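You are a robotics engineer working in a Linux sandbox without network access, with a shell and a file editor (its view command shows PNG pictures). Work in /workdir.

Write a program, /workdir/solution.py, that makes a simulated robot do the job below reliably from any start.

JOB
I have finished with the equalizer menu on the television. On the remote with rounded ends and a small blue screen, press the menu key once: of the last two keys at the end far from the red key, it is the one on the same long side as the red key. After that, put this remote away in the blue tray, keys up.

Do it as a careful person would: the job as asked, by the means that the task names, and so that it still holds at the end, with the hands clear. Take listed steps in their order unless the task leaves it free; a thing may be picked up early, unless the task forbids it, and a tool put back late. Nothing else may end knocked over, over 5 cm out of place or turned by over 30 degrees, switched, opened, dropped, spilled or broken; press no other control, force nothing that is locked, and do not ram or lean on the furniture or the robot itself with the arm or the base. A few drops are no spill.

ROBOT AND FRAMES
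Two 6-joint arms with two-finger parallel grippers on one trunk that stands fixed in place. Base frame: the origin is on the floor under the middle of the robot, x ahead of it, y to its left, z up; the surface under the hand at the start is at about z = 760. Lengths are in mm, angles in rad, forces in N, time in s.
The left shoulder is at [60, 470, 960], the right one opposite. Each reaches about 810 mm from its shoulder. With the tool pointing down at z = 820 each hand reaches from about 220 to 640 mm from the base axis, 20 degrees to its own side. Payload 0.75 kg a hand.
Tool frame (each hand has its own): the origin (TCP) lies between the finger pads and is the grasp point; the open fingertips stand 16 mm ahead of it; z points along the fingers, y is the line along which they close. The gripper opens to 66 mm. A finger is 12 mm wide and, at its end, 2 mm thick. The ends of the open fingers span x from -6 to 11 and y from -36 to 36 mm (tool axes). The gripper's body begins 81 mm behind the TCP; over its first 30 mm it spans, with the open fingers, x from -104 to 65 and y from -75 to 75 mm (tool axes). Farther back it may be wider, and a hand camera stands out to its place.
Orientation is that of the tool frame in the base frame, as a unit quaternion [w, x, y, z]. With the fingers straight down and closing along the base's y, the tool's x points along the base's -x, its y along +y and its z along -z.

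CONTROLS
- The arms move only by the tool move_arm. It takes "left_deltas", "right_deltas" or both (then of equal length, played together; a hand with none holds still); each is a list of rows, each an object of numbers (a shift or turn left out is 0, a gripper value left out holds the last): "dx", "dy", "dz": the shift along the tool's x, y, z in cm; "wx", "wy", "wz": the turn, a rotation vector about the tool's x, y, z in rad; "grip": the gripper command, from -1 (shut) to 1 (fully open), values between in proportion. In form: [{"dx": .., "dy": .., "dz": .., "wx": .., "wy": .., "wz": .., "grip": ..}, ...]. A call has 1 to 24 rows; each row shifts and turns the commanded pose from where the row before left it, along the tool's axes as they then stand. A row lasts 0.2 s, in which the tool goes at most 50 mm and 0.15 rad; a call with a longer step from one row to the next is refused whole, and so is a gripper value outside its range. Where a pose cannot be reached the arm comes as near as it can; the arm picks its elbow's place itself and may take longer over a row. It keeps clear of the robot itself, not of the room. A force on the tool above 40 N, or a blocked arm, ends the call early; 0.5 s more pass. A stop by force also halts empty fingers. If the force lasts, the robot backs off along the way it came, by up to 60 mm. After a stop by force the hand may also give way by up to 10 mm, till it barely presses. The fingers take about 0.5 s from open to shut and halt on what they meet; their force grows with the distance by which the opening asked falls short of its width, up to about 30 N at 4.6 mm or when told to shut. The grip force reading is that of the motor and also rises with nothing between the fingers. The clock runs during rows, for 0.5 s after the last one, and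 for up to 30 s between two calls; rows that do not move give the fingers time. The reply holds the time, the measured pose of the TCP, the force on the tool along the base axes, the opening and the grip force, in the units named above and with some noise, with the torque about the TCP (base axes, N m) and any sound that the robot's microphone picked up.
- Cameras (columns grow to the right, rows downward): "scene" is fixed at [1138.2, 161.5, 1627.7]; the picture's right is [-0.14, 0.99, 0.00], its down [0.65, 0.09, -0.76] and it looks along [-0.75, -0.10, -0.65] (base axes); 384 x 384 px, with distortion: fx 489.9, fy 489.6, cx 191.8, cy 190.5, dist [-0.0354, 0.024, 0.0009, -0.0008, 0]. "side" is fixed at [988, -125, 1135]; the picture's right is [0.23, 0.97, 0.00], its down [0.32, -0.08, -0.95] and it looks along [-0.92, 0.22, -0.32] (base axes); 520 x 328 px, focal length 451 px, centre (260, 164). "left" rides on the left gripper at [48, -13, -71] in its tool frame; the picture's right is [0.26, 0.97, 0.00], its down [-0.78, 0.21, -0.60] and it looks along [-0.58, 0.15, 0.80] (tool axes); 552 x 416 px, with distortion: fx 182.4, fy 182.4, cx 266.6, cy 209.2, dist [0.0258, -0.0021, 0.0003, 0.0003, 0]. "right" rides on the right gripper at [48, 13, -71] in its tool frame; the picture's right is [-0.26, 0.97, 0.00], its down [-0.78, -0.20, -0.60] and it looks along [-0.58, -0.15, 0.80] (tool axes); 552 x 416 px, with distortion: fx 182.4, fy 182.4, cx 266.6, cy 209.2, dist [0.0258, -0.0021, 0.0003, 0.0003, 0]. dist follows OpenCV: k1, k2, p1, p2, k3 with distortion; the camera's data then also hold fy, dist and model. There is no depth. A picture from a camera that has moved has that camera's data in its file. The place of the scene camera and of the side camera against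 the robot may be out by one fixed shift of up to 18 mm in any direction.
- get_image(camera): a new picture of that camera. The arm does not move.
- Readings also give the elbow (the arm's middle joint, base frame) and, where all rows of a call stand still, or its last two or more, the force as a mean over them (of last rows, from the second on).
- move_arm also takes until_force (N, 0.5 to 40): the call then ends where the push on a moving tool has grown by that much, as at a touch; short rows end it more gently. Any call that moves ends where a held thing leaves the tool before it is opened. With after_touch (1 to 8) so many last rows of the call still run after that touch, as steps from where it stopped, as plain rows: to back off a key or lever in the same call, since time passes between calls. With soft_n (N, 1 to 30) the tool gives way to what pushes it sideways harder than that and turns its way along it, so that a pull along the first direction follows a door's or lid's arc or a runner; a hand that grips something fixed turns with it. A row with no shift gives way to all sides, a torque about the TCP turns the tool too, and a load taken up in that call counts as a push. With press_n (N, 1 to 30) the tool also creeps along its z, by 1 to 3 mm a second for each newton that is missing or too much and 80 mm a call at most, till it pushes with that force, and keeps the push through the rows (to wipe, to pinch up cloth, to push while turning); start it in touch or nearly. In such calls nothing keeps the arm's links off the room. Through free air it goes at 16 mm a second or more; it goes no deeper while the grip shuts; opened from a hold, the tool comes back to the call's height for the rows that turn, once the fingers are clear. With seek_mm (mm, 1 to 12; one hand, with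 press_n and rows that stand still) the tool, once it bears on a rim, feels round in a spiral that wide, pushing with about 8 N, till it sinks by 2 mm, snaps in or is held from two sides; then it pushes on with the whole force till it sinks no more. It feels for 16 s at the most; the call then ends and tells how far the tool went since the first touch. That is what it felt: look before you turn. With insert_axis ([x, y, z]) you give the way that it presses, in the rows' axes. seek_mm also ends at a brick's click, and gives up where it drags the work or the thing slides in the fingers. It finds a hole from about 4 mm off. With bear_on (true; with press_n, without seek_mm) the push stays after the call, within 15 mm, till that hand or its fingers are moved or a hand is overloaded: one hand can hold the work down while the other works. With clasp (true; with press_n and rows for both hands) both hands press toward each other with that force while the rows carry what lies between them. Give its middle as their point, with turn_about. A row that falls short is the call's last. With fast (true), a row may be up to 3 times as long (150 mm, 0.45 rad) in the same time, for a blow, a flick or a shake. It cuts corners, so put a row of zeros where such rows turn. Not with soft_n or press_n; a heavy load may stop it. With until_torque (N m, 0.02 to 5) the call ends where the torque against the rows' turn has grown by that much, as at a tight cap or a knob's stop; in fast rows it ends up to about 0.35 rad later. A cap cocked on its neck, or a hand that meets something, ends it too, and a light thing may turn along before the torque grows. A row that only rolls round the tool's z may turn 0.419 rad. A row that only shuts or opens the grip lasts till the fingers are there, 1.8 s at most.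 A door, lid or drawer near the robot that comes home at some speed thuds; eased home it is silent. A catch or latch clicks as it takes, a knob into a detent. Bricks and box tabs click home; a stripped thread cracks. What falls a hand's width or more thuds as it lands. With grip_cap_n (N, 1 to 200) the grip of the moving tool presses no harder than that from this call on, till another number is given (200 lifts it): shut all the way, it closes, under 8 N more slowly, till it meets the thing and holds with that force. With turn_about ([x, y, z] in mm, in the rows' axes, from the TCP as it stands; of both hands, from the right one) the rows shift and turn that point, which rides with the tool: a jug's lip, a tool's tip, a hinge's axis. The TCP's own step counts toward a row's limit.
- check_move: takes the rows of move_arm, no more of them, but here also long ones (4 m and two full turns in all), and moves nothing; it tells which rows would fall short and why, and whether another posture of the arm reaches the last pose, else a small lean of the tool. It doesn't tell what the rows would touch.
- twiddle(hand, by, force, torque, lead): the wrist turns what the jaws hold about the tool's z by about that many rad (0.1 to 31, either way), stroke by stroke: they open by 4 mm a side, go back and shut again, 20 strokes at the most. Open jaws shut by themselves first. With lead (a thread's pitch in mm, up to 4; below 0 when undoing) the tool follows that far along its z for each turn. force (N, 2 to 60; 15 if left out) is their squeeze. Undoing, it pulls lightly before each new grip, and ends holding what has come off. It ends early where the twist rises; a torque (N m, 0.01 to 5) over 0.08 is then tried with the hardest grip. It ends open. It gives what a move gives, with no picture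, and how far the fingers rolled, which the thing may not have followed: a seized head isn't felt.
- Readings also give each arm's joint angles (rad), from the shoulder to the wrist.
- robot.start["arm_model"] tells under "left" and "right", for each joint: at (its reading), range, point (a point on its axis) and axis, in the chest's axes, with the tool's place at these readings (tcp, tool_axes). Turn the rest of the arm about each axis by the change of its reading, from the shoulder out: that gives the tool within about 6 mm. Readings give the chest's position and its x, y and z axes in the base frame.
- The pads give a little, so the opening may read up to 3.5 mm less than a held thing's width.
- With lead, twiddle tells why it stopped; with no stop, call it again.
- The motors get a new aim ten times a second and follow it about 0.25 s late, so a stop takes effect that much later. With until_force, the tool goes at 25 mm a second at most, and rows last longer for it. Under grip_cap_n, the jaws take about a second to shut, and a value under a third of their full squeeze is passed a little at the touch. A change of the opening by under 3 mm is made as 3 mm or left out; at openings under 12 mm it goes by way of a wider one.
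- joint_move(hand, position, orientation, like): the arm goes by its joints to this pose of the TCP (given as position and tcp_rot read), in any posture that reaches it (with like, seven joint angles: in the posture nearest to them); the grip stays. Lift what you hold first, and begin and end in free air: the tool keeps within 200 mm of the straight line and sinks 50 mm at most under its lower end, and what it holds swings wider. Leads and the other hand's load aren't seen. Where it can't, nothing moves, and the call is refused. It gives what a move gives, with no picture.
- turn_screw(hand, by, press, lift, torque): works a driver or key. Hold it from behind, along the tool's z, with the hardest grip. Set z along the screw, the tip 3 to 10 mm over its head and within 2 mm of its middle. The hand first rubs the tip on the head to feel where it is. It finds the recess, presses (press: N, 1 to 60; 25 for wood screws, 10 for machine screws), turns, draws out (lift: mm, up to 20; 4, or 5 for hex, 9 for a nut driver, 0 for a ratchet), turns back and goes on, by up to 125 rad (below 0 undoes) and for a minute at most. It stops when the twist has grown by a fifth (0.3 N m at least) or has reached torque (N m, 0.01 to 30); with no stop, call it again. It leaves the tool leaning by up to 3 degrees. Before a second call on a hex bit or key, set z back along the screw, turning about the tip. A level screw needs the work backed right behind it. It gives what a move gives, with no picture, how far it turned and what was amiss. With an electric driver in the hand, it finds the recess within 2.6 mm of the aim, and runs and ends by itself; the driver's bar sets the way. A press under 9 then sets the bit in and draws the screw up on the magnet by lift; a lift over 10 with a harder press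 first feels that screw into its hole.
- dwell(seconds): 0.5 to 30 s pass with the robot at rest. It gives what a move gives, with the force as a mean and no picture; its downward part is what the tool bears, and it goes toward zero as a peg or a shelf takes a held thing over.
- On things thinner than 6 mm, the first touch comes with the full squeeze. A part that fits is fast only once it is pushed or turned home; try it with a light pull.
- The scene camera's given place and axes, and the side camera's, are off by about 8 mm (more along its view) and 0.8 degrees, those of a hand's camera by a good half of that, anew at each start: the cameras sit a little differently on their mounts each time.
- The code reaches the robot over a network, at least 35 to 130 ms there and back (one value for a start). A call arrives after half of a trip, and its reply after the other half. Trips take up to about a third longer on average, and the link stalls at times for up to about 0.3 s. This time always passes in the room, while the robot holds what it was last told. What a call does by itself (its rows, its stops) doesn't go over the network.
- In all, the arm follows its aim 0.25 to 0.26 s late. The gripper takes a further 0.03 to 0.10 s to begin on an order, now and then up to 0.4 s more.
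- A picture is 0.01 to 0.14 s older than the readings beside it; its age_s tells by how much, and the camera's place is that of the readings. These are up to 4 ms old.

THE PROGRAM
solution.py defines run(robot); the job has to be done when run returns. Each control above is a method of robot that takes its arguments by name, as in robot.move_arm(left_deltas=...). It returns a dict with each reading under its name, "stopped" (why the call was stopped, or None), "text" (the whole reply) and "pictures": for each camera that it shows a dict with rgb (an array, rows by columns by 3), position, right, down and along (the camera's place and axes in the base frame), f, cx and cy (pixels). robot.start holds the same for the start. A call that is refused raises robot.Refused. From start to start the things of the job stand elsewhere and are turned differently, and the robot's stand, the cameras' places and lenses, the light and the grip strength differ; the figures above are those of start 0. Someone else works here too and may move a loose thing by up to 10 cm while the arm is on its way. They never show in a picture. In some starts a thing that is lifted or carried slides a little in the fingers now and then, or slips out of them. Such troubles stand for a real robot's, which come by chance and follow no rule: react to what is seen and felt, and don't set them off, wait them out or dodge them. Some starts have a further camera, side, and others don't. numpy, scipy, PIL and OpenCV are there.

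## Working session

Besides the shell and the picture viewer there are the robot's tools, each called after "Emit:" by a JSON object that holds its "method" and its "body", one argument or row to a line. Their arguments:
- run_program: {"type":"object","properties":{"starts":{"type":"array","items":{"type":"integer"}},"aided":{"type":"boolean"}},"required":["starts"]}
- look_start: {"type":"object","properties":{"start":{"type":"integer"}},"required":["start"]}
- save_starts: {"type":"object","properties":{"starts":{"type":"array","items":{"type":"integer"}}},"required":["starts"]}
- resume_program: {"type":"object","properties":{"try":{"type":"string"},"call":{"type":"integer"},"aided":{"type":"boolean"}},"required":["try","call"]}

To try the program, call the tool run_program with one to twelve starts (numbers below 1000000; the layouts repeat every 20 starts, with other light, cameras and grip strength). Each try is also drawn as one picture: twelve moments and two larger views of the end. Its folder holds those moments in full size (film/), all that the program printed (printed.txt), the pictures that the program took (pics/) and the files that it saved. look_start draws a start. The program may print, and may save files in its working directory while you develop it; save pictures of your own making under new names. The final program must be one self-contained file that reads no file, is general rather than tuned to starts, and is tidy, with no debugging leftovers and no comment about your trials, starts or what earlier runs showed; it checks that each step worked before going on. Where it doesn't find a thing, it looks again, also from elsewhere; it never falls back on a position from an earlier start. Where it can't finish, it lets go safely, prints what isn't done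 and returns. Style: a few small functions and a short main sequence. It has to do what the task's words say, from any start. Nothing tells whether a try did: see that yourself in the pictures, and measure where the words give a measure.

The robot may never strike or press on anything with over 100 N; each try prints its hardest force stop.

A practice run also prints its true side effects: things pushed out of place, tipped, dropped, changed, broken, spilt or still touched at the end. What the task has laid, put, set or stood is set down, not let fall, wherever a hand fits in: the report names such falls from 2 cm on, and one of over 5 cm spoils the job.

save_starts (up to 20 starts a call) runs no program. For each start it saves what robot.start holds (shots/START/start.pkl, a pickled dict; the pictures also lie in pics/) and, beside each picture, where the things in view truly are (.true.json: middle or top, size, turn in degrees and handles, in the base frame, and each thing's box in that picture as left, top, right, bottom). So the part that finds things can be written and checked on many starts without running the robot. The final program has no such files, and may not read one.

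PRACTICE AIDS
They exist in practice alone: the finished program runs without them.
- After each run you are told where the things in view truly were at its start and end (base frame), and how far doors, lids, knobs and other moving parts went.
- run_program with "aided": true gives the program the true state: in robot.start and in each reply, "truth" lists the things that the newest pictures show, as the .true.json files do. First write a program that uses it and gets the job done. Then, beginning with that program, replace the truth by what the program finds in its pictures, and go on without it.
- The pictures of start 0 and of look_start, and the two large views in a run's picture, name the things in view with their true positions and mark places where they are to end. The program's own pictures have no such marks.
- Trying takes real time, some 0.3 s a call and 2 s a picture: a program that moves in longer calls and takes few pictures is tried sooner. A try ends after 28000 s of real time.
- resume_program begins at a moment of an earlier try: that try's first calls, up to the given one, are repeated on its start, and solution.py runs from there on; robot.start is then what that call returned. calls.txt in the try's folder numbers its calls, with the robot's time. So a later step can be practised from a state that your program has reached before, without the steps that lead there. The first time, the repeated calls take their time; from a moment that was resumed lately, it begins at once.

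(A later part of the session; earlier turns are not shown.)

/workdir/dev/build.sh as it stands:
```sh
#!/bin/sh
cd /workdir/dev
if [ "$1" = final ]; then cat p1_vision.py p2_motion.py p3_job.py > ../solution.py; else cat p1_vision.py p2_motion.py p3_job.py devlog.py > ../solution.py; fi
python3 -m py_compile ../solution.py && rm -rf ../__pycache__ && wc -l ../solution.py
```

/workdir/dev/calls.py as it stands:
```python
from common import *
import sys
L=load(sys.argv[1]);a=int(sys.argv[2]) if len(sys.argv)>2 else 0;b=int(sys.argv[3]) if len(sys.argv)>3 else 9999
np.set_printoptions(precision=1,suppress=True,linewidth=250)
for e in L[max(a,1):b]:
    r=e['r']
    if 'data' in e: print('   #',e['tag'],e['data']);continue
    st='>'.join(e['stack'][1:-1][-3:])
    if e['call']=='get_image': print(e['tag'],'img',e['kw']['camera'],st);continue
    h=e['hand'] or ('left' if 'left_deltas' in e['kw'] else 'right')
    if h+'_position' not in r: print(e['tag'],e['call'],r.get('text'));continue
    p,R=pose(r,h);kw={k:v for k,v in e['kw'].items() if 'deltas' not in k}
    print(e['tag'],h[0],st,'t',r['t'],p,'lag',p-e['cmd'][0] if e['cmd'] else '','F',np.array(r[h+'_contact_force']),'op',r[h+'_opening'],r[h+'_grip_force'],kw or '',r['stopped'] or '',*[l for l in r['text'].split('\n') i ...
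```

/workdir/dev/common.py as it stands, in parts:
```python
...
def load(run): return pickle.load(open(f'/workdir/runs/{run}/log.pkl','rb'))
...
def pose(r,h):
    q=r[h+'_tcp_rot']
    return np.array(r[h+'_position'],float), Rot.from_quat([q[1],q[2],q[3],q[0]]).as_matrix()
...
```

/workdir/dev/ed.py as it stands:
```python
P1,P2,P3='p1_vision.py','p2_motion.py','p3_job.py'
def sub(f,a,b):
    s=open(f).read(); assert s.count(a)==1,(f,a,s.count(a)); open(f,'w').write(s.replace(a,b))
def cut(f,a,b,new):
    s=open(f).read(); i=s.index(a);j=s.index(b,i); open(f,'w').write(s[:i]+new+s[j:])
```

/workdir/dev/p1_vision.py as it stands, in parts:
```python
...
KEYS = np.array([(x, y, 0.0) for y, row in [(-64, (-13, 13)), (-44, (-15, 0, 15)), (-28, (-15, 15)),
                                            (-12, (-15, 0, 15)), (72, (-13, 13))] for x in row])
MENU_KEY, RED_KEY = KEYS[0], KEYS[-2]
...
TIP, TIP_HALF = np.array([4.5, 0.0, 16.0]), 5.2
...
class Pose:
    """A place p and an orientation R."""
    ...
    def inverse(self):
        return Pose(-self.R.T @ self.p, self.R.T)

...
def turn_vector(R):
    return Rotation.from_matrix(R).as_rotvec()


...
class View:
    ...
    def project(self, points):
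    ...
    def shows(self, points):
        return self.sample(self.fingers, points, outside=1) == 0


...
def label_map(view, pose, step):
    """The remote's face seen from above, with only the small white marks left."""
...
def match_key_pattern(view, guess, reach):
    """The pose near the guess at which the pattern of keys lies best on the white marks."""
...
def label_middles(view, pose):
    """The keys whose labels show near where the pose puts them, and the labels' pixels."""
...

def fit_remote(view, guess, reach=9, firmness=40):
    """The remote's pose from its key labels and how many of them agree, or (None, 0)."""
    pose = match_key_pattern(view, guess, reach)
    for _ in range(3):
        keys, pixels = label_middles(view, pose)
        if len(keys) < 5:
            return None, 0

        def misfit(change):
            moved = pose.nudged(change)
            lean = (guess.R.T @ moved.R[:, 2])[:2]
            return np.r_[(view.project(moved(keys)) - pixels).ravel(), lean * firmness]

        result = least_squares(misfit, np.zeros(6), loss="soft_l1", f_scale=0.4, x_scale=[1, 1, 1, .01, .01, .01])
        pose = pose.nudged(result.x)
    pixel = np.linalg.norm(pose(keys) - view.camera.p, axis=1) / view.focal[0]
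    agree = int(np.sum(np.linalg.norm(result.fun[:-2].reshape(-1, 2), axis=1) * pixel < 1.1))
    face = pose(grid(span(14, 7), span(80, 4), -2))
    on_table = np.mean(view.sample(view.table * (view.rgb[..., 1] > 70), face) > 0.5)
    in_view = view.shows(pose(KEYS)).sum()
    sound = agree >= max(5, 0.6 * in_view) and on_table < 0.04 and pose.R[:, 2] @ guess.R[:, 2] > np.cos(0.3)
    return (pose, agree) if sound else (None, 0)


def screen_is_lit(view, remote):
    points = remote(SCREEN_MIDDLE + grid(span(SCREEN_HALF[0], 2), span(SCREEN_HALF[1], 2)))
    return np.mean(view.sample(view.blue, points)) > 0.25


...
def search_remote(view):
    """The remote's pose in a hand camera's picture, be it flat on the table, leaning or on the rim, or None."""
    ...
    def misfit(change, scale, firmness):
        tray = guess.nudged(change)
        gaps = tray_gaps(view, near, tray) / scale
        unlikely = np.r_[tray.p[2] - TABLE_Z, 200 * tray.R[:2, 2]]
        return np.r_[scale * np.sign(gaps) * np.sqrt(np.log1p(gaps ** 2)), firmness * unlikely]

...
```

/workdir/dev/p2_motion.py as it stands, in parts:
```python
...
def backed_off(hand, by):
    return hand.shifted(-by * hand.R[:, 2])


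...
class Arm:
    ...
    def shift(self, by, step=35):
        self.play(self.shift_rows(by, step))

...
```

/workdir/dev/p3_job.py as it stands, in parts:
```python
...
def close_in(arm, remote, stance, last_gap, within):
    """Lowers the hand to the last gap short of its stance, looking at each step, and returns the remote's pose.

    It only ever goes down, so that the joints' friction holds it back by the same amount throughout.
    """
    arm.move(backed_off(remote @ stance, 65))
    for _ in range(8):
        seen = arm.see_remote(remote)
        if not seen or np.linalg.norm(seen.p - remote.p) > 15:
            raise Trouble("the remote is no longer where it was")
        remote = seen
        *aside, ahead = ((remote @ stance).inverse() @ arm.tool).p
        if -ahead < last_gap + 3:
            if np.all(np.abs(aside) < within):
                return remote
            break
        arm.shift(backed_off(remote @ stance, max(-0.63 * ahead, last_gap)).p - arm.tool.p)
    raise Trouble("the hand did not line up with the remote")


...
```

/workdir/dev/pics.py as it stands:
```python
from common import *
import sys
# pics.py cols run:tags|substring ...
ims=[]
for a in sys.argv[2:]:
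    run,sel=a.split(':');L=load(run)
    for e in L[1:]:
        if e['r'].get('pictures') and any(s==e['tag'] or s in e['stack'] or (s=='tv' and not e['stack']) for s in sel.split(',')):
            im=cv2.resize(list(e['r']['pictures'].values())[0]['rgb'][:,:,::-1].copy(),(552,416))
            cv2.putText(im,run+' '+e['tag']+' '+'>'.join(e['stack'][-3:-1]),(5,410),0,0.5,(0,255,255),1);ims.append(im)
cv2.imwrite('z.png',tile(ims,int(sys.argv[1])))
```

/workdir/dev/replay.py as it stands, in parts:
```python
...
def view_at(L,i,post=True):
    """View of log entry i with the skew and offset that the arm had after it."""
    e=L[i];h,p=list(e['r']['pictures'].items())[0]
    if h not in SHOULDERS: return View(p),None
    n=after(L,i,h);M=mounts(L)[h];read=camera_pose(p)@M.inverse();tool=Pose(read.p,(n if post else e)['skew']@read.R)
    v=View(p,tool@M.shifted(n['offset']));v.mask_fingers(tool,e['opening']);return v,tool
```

View /workdir/dev/z.png

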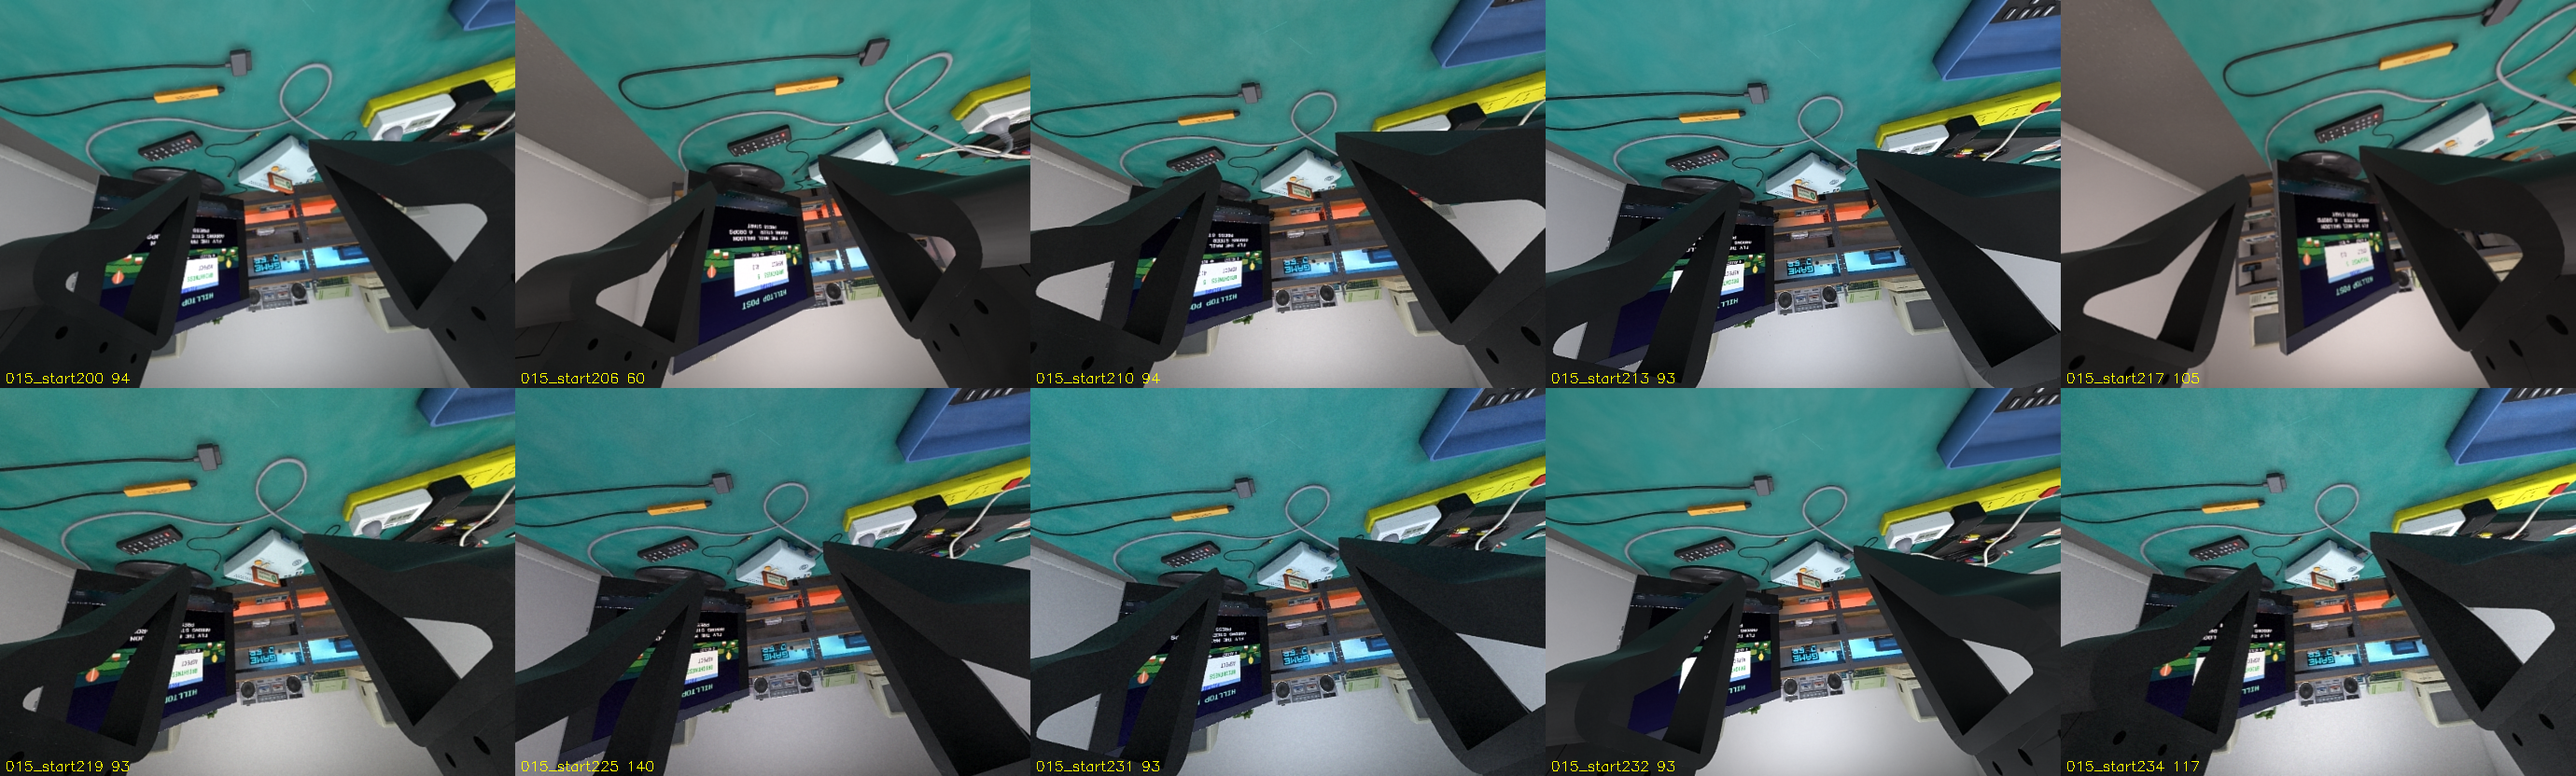

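```bash
cd /workdir/dev && cat replay.py common.py t12.py; python3 pics.py 3 015_start219:78,83 015_start225:130 015_start217:16,33 015_start200:78
```

```text
from common import *
exec(open('/workdir/dev/p1_vision.py').read()+open('/workdir/dev/p2_motion.py').read()+open('/workdir/dev/p3_job.py').read())
def mounts(L):
    s=L[0]['r'];return {h:Pose(*pose(s,h)).inverse()@camera_pose(s['pictures'][h]) for h in SHOULDERS}
def after(L,i,h):
    for e in L[i+1:]:
        if e.get('hand')==h: return e
    return L[i]
def view_at(L,i,post=True):
    """View of log entry i with the skew and offset that the arm had after it."""
    e=L[i];h,p=list(e['r']['pictures'].items())[0]
    if h not in SHOULDERS: return View(p),None
    n=after(L,i,h);M=mounts(L)[h];read=camera_pose(p)@M.inverse();tool=Pose(read.p,(n if post else e)['skew']@read.R)
    v=View(p,tool@M.shifted(n['offset']));v.mask_fingers(tool,e['opening']);return v,tool
import pickle,cv2,numpy as np,json,glob
from scipy.spatial.transform import Rotation as Rot
np.set_printoptions(precision=2,suppress=True,linewidth=200)
def load(run): return pickle.load(open(f'/workdir/runs/{run}/log.pkl','rb'))
def pic(L,tag):
    for e in L:
        if e['tag']==tag and e['r'].get('pictures'): return list(e['r']['pictures'].values())[0]
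def pose(r,h):
    q=r[h+'_tcp_rot']
    return np.array(r[h+'_position'],float), Rot.from_quat([q[1],q[2],q[3],q[0]]).as_matrix()
def truth(r,name):
    for t in (r['truth']['things'] if isinstance(r['truth'],dict) else r['truth']):
        if t['name']==name: return t
def shot(i):
    th={}
    for f in glob.glob(f'/workdir/shots/{i}/pics/*.true.json'):
        for t in json.load(open(f))['things']: th[t['name']]=t
    return pickle.load(open(f'/workdir/shots/{i}/start.pkl','rb')),th
def KD(p): return np.array([[p['f'],0,p['cx']],[0,p.get('fy',p['f']),p['cy']],[0,0,1]]),np.array(p.get('dist',np.zeros(5)),float)
def tile(ims,cols):
    ims=list(ims)
    while len(ims)%cols: ims.append(np.zeros_like(ims[0]))
    return np.vstack([np.hstack(ims[i:i+cols]) for i in range(0,len(ims),cols)])
from replay import *
import sys,time
np.set_printoptions(precision=1,suppress=True)
for a in sys.argv[1:]:
    run,lo,hi=a.split(':');L=load(run)
    for i,e in enumerate(L):
        if not int(lo)<=i<int(hi) or e.get('call')!='get_image' or not e['stack'] or 'close_in' in e['stack']: continue
        v,tool=view_at(L,i,False)
        if tool is None: continue
        t0=time.time();R=search_remote(v)
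        print(run,i,e['hand'][0],e['stack'][-3],tool.p,R and (R.p,np.degrees(Rotation.from_matrix(R.R).as_euler('ZXY')),fit_remote(v,R)[1]),round(time.time()-t0,1))
```

View /workdir/dev/z.png

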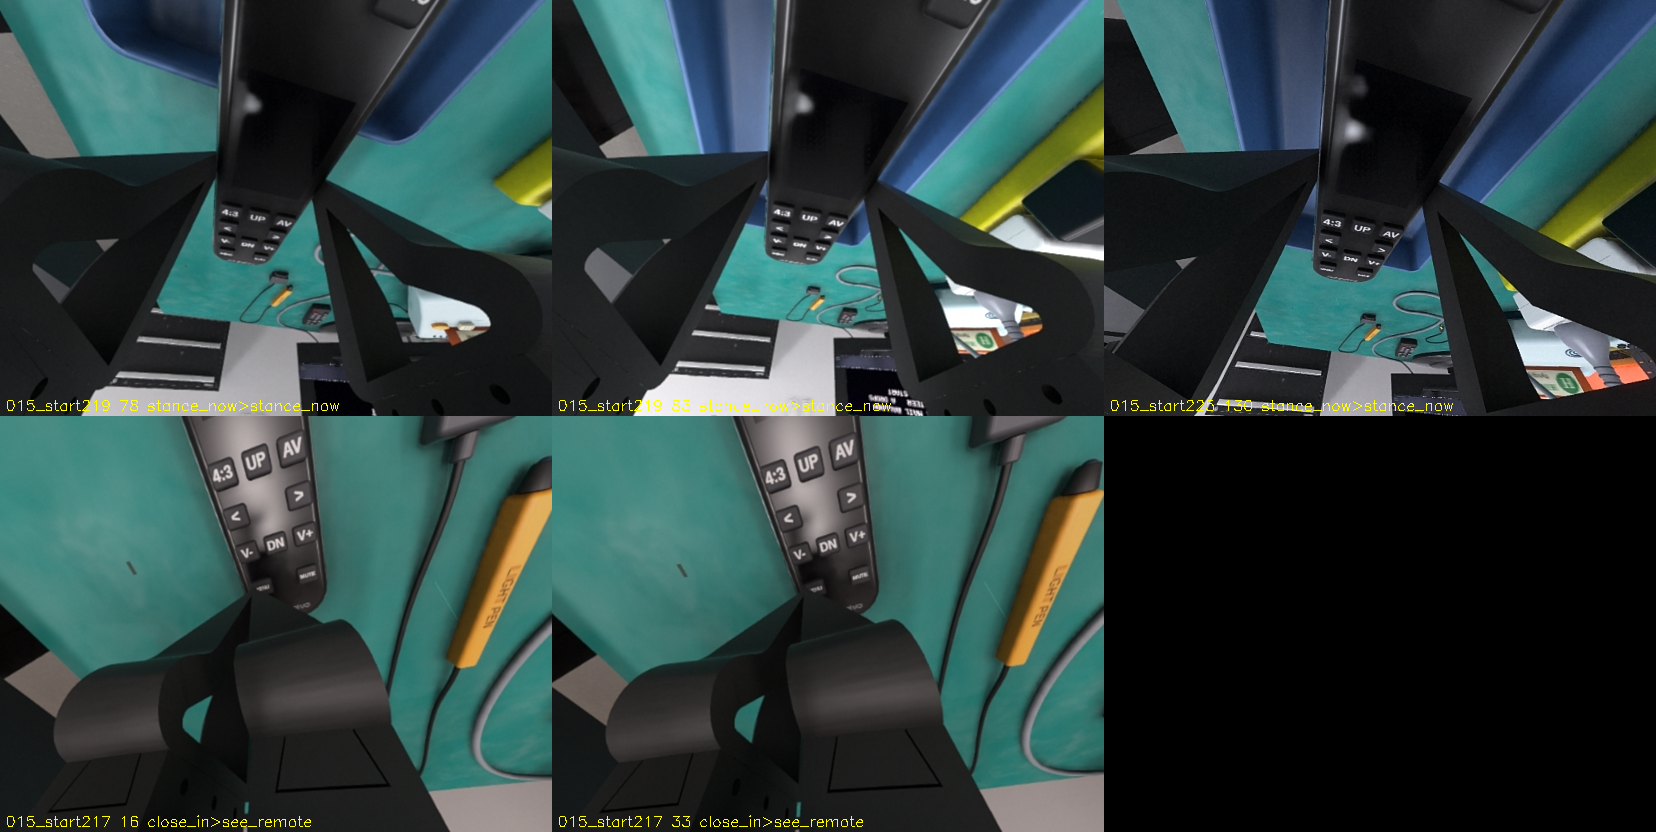

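```bash
cd /workdir/dev && cat > t20.py <<'E'
from replay import *
import sys,os
np.set_printoptions(precision=1,suppress=True)
for pre in sys.argv[1:]:
  for d in sorted(glob.glob(f'/workdir/runs/{pre}*')):
    run=os.path.basename(d);L=load(run);R=None;out=[]
    for i,e in enumerate(L):
        if e.get('call')=='get_image' and 'press_menu_key' in e['stack'] and e['hand']:
            v,tool=view_at(L,i)
            R=(R and fit_remote(v,R)[0]) or search_remote(v)
            if 'close_in' in e['stack'] and R:
                tip=R.inverse()(tool(TIP))-MENU_KEY
                if tip[2]<25: out.append(f"{tip}")
        if e.get('call')=='move_arm' and 'tap' in e['stack']: out.append('TAP')
    print(run,*out)
E
python3 t20.py 015 011 010
cat > t21.py <<'E'
from replay import *
import sys
np.set_printoptions(precision=1,suppress=True)
for run,i in [('015_start219',78),('015_start219',83),('015_start225',130)]:
    L=load(run)
    j=max(k for k in range(i) if L[k].get('call')=='get_image' and 'close_in' in L[k]['stack'])
    v,tool=view_at(L,j);R=search_remote(v)
    if R is None:
        for k in range(j,0,-1):
            if L[k].get('call')=='get_image' and L[k]['hand'] and (R:=search_remote(view_at(L,k)[0])): break
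        R=fit_remote(v,R)[0]
    g=[k for k in range(j,i) if 'grip' in L[k].get('stack',[])][0]
    e=L[g];p,Rm=pose(e['r'],e['hand']);st=R.inverse()@Pose(p,e['skew']@Rm)
    v,tool=view_at(L,i);guess=tool@st.inverse()
    pose_=match_key_pattern(v,guess,18)
    keys,px=label_middles(v,pose_)
    print(run,i,(guess.inverse()@pose_).p,len(keys),v.shows(pose_(KEYS)).sum(),fit_remote(v,guess,18,15)[1],fit_remote(v,guess,9,15)[1])
E
python3 t21.py
```

```text
015_start200 [ 0.  -0.9 17.6] [-0.3 -1.4  8.1] TAP
015_start206 [ 0.5  0.6 16.6] [0.6 0.8 9.6] TAP
015_start210 [-0.   0.4 17.2] [ 0.1  0.5 10.5] TAP
015_start213 [ 0.6  0.8 18. ] [ 0.7  0.9 11.3] TAP
015_start217 [-1.4 -1.1 18.2] [-3.1 -1.4  7.7] [-2.7 -0.1 17.6] [-3.3 -0.7  7.8] TAP
015_start219 [-1.   1.  17.9] [-0.5  0.4 10.8] TAP
015_start225 [ 0.3 -0.6 16.3] [ 0.1 -0.6 10.3] TAP
015_start231 [ 0.6  0.4 18.4] [ 0.6  0.1 12.1] TAP
015_start232 [-0.8  0.2 17.8] [-1.1 -0.   8.6] TAP
015_start234 [-0.3  1.3 16.5] [-0.4 -0.2  9.8] TAP
011_start101 [ 0.8  0.8 17.9] [-0.2  0.7 11.1] TAP
011_start102 [-1.4  0.  17.1] [-1.3  0.8 10.7] TAP
011_start103 [ 0.5  0.9 18.4] [-0.1  1.1 11.2] TAP
011_start104 [ 0.3  1.3 17.3] [ 0.   1.1 10.8] TAP
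011_start107 [ 1.2  1.  18.8] [ 0.2 -0.2 11.5] TAP
011_start108 [-1.3  1.6 17. ] [-0.5  0.5 11. ] TAP
011_start109 [-0.5  0.6 17.9] [ 0.2 -0.9 10.8] TAP
011_start115 [-0.2 -0.6 16.5] [ 0.3 -1.3  8.2] TAP
011_start116 [-0.7 -1.1 18.6] [ 0.4 -2.3  9.9] TAP
011_start118 [-0.1 -0.8 18.1] [-0.9 -0.7  9.2] TAP
010_start10 [ 0.9  0.1 16.9] [ 0.7 -0.  10. ] TAP
010_start11 [ 0.4 -0.9 16.6] [ 0.  -0.7 10.6] TAP
010_start12 [-0.2  1.  18.4] [-0.1  1.2 11.1] TAP
010_start13 [ 0.8  0.1 18.2] [ 0.1  0.8 12.8] TAP
010_start14 [-0.6  0.2 18. ] [-0.9  0.4 10.4] TAP
010_start16 [-0.9 -0.5 17.1] [-0.4 -1.9 10.5] TAP
010_start19 [ 0.1 -0.4 18.4] [-0.3  0.6 11.5] TAP
010_start5 [-0.2 -0.6 16.1] [ 0.1 -0.6  9.1] TAP
015_start219 78 [ 3.5 -9.1 -9.8] 11 12 0 0
015_start219 83 [ 3.5 -9.1 -9.8] 11 12 0 0
015_start225 130 [-2.  -2.3 -5.4] 10 10 10 10
```

```bash
cd /workdir/dev && cat >> t21.py <<'E'
    im=v.rgb[:,:,::-1].copy();im=cv2.resize(im,None,fx=3,fy=3,interpolation=cv2.INTER_CUBIC)
    for P,c in [(guess,(0,255,0)),(pose_,(0,0,255))]:
        for q in v.project(P(KEYS)): cv2.circle(im,tuple(((q+.5)*3).astype(int)),2,c,-1)
    for q in px: cv2.circle(im,tuple(((q+.5)*3).astype(int)),4,(255,255,0),1)
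    pts,marks=label_map(v,guess,0.5)
    m=cv2.cvtColor(np.clip(marks*1.5,0,255).astype(np.uint8).T[::-1].copy(),cv2.COLOR_GRAY2BGR)
    ims.append(np.hstack([im[450:931,550:1050],m]))
cv2.imwrite('z.png',np.hstack(ims))
E
sed -i 's/^for run,i in/ims=[]\nfor run,i in/' t21.py; python3 t21.py; python3 calls.py 015_start219 68 86 | cut -c1-170
```

```text
015_start219 78 [ 3.5 -9.1 -9.8] 11 12 0 0
015_start219 83 [ 3.5 -9.1 -9.8] 11 12 0 0
015_start225 130 [-2.  -2.3 -5.4] 10 10 10 10
68 img left pick_up>close_in>see_remote
69 l close_in>shift>play t 63.6 [287.8 -81.9 800.8] lag [-0.1  3.1 -2.6] F [-9.1 23.3  3.5] op 65.9 0.0  
70 img left pick_up>close_in>see_remote
71 l pick_up>shift>play t 64.9 [289.3 -85.5 781.7] lag [-0.6  3.2 -3.7] F [-9.7 23.4  4.1] op 65.9 0.0  
72 l carry_to_tray>pick_up>grip t 66.3 [289.7 -86.  781.7] lag [-0.2  2.7 -3.7] F [-6.7 15.5  4.8] op 49.7 32.3  
73 l steer>move>play t 67.5 [286.  -80.1 820. ] lag [ -3.5   6.  -34.5] F [ -1.7   4.1 -10.5] op 49.7 32.6  
74 l steer>move>play t 68.5 [286.7 -81.  849.6] lag [ -2.8   5.1 -35.8] F [ -1.5   3.1 -10.5] op 49.7 32.0  
75 img left carry>stance_now>stance_now
   # stance {'shift': array([ 0.1, -0.2, -0.9]), 'turn': array([ 1.8, -1.3,  0.6]), 'lost': False}
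77 l steer>move>play t 70.5 [382.6 -15.6 857.4] lag [ -1.8   1.8 -28.1] F [ 6.  -9.8 -7.9] op 49.3 32.3  
78 img left carry>stance_now>stance_now
   # stance {'shift': array([0., 0., 0.]), 'turn': array([0., 0., 0.]), 'lost': True}
80 l steer>move>play t 72.8 [378.3 133.5 868.9] lag [ -3.3   0.9 -16.6] F [ 13.9 -13.9  -5.1] op 49.3 32.1  
81 img scene carry_to_tray>scene_tray>scene_tray
   # scene {'p': array([387., 125.])}
83 img left carry_to_tray>stance_now>stance_now
   # stance {'shift': array([0., 0., 0.]), 'turn': array([0., 0., 0.]), 'lost': True}
85 l set_down>move>play t 75.1 [381.7 131.3 858.5] lag [ 0.1 -1.3  1. ] F [ 2.3 -3.1  4.9] op 49.3 31.7  
```

View /workdir/dev/z.png

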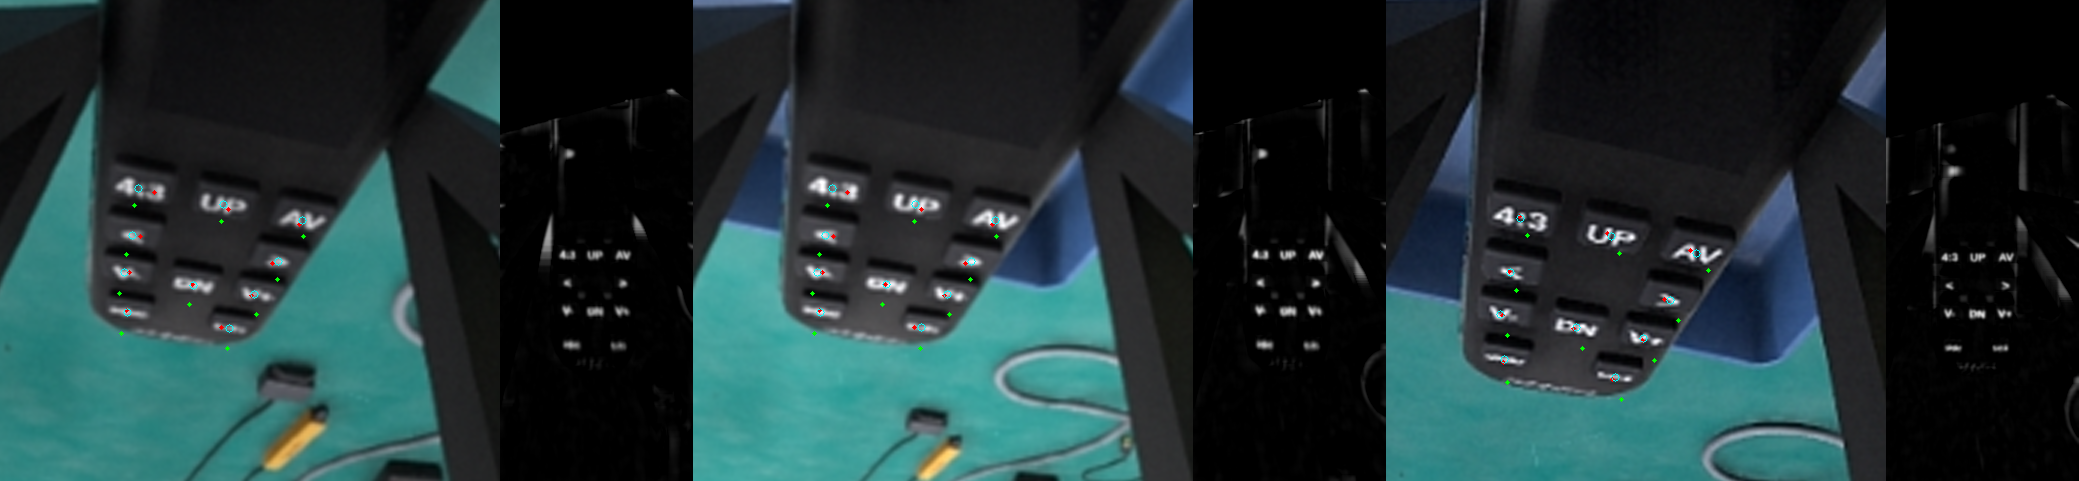

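```bash
cd /workdir/dev && cat > t22.py <<'E'
from replay import *
import inspect
src=open('p1_vision.py').read();f=src[src.index('def fit_remote'):src.index('def screen_is_lit')]
f=f.replace("    return (pose, agree) if sound","    print('  agree',agree,'in_view',in_view,'on_table',on_table,'rel',(guess.inverse()@pose).p,np.degrees(turn_vector(guess.R.T@pose.R)),'res',np.linalg.norm(result.fun[:-2].reshape(-1, 2), axis=1) * pixel, keys[-1])\n    return (pose, agree) if sound")
t=open('t21.py').read().replace('ims=[]','ims=[];old=fit_remote;exec(f);dbg=fit_remote;fit_remote=old').replace("    im=v.rgb","    dbg(v,guess,18,15);dbg(v,guess,18,5)\n    im=v.rgb").replace('from replay import *','')
exec(t)
E
python3 t22.py
```

```text
015_start219 78 [ 3.5 -9.1 -9.8] 11 12 0 0
  agree 6 in_view 11 on_table 0.01951219512195122 rel [ 3.9 -6.7 -8.7] [-0.   1.  -3.8] res [1.  2.2 1.2 0.4 0.7 1.9 0.7 3.4 1.8 0.6 0.1] [13. 72.  0.]
  agree 6 in_view 11 on_table 0.024390243902439025 rel [ 3.9 -6.7 -8.7] [-0.1  1.1 -3.9] res [1.  2.2 1.1 0.5 0.7 1.9 0.7 3.4 1.8 0.6 0.1] [13. 72.  0.]
015_start219 83 [ 3.5 -9.1 -9.8] 11 12 0 0
  agree 6 in_view 11 on_table 0.01951219512195122 rel [ 4.2 -7.3 -9.2] [-0.2  1.1 -4.2] res [1.1 2.3 1.2 0.4 0.8 2.  0.7 3.5 2.  0.6 0.1] [13. 72.  0.]
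  agree 6 in_view 11 on_table 0.01951219512195122 rel [ 4.2 -7.3 -9.2] [-0.3  1.2 -4.2] res [1.1 2.3 1.1 0.4 0.8 2.  0.7 3.5 2.  0.6 0.1] [13. 72.  0.]
015_start225 130 [-2.  -2.3 -5.4] 10 10 10 10
  agree 10 in_view 10 on_table 0.004878048780487805 rel [-1.6 -0.1 -2.7] [ 2.2  0.3 -0.2] res [0.2 0.1 0.6 0.2 0.7 0.1 0.3 0.  0.1 0.1] [ 15. -12.   0.]
  agree 10 in_view 10 on_table 0.004878048780487805 rel [-1.6 -0.  -2.6] [ 2.2  0.3 -0.2] res [0.2 0.1 0.5 0.2 0.7 0.1 0.3 0.  0.1 0.1] [ 15. -12.   0.]
```

```bash
cd /workdir/dev && cat > t23.py <<'E'
from replay import *
import sys,os
from multiprocessing import Pool
np.set_printoptions(precision=1,suppress=True,linewidth=220)
src=open('p1_vision.py').read();f=src[src.index('def fit_remote'):src.index('def screen_is_lit')]
old=fit_remote
def variant(*pairs):
    g=f
    for a,b in pairs:
        assert a in g,a
        g=g.replace(a,b)
    d=dict(globals());exec(g,d);return d['fit_remote']
W=[("        def misfit(change):","        zoom = np.linalg.norm(view.project(pose(keys + [1, 0, 0])) - view.project(pose(keys)), axis=1, keepdims=True)\n        weight = np.minimum(2 / zoom, 1)\n        def misfit(change):"),("(view.project(moved(keys)) - pixels).ravel()","(weight * (view.project(moved(keys)) - pixels)).ravel()")]
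C=[('soft_l1','cauchy')]
fits={'old':old,'W':variant(*W),'C':variant(*C),'WC':variant(*W,*C)}
def job(run):
    L=load(run);out=[];R=None;st=None
    for i,e in enumerate(L):
        if e.get('call')=='get_image' and e['hand'] and 'pick_up' in e['stack']:
            v,tool=view_at(L,i);R=(R and old(v,R)[0]) or search_remote(v)
        if e.get('call')=='move_arm' and e['stack'][-3:-1]==['pick_up','grip'] and R:
            p,Rm=pose(e['r'],e['hand']);st=R.inverse()@Pose(p,e['skew']@Rm)
        if e.get('call')=='get_image' and 'stance_now' in e['stack'] and st:
            v,tool=view_at(L,i);guess=tool@st.inverse();row=[]
            for k,fn in fits.items():
                P,n=fn(v,guess,18,15)
                row.append(P and np.r_[(guess.inverse()@P).p,np.degrees(turn_vector(guess.R.T@P.R)),n])
            out.append((run,i,row))
    return out
runs=[os.path.basename(d) for pre in sys.argv[1:] for d in sorted(glob.glob(f'/workdir/runs/{pre}*'))]
with Pool(8) as p: res=sum(p.map(job,runs),[])
print(len(res),{k:sum(r[2][j] is None for r in res) for j,k in enumerate(fits)})
for run,i,row in res:
    if any(r is None for r in row) or np.ptp([r[:6] for r in row],axis=0).max()>1.5: print(run,i,*row)
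E
nproc; time OMP_NUM_THREADS=1 python3 t23.py 010 011 012 013 014 015
```

```text
2
152 {'old': 2, 'W': 2, 'C': 2, 'WC': 2}
015_start219 78 None None None None
015_start219 83 None None None None
real	3m45.581s
user	7m18.125s
sys	0m2.811s
```

```bash
cd /workdir/dev && cat > t22.py <<'E'
from replay import *
src=open('p1_vision.py').read();f=src[src.index('def fit_remote'):src.index('def screen_is_lit')]
f=f.replace("    return (pose, agree) if sound","    print('  agree',agree,'in_view',in_view,'on_table',on_table,'rel',(guess.inverse()@pose).p,np.degrees(turn_vector(guess.R.T@pose.R)),'res',np.linalg.norm(result.fun[:-2].reshape(-1, 2), axis=1) * pixel, keys[-1],pixels[-1])\n    return (pose, agree) if sound")
g=f.replace("        if len(keys) < 5:","        keys,pixels=keys[:10],pixels[:10]\n        if len(keys) < 5:")
t=open('t21.py').read().replace('ims=[]','ims=[];old=fit_remote;exec(f);dbg=fit_remote;exec(g);dbg2=fit_remote;fit_remote=old').replace("    im=v.rgb","    dbg(v,guess,18,15);dbg2(v,guess,18,15)\n    im=v.rgb").replace('from replay import *','').replace('im[450:931,550:1050]','im[:481,900:1400]')
exec(t)
E
python3 t22.py
```

```text
015_start219 78 [ 3.5 -9.1 -9.8] 11 12 0 0
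  agree 6 in_view 11 on_table 0.01951219512195122 rel [ 3.9 -6.7 -8.7] [-0.   1.  -3.8] res [1.  2.2 1.2 0.4 0.7 1.9 0.7 3.4 1.8 0.6 0.1] [13. 72.  0.] [406.   43.7]
  agree 10 in_view 10 on_table 0.00975609756097561 rel [ 0.1 -0.5 -3.6] [ 1.9 -0.4  0.2] res [0.1 0.1 0.3 0.3 0.5 0.1 0.2 0.2 0.1 0. ] [ 15. -12.   0.] [283.6 222.9]
015_start219 83 [ 3.5 -9.1 -9.8] 11 12 0 0
  agree 6 in_view 11 on_table 0.01951219512195122 rel [ 4.2 -7.3 -9.2] [-0.2  1.1 -4.2] res [1.1 2.3 1.2 0.4 0.8 2.  0.7 3.5 2.  0.6 0.1] [13. 72.  0.] [404.9  47.5]
  agree 10 in_view 10 on_table 0.00975609756097561 rel [ 0.2 -0.8 -3.9] [ 1.8 -0.4  0.1] res [0.2 0.1 0.3 0.3 0.5 0.1 0.2 0.1 0.1 0. ] [ 15. -12.   0.] [283.6 222.8]
015_start225 130 [-2.  -2.3 -5.4] 10 10 10 10
  agree 10 in_view 10 on_table 0.004878048780487805 rel [-1.6 -0.1 -2.7] [ 2.2  0.3 -0.2] res [0.2 0.1 0.6 0.2 0.7 0.1 0.3 0.  0.1 0.1] [ 15. -12.   0.] [286.4 234.1]
  agree 10 in_view 10 on_table 0.004878048780487805 rel [-1.6 -0.1 -2.7] [ 2.2  0.3 -0.2] res [0.2 0.1 0.6 0.2 0.7 0.1 0.3 0.  0.1 0.1] [ 15. -12.   0.] [286.4 234.1]
```

View /workdir/dev/z.png

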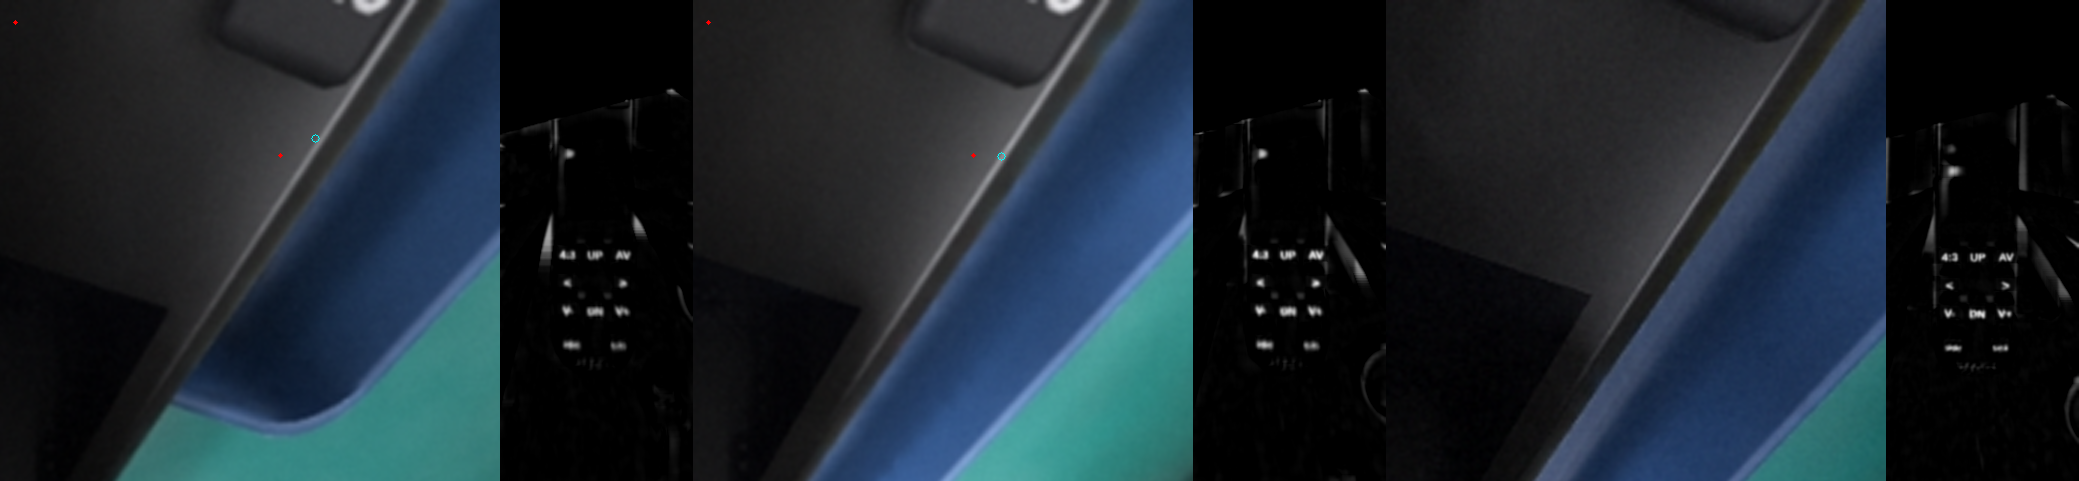

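```bash
cd /workdir/dev && python3 - <<'E'
from ed import *
sub(P3,'''        if -ahead < last_gap + 3:
            if np.all(np.abs(aside) < within):
                return remote
            break
        arm.shift(backed_off(remote @ stance, max(-0.63 * ahead, last_gap)).p - arm.tool.p)
''','''        if -ahead < last_gap + 3 and np.all(np.abs(aside) < within):
            return remote
        gap = min(-ahead, max(-0.63 * ahead, last_gap))
        arm.shift(backed_off(remote @ stance, gap).p - arm.tool.p)
''')
sub(P3,"It only ever goes down, so that","It never goes back up, so that")
E
./build.sh
```

```text
973 ../solution.py
```

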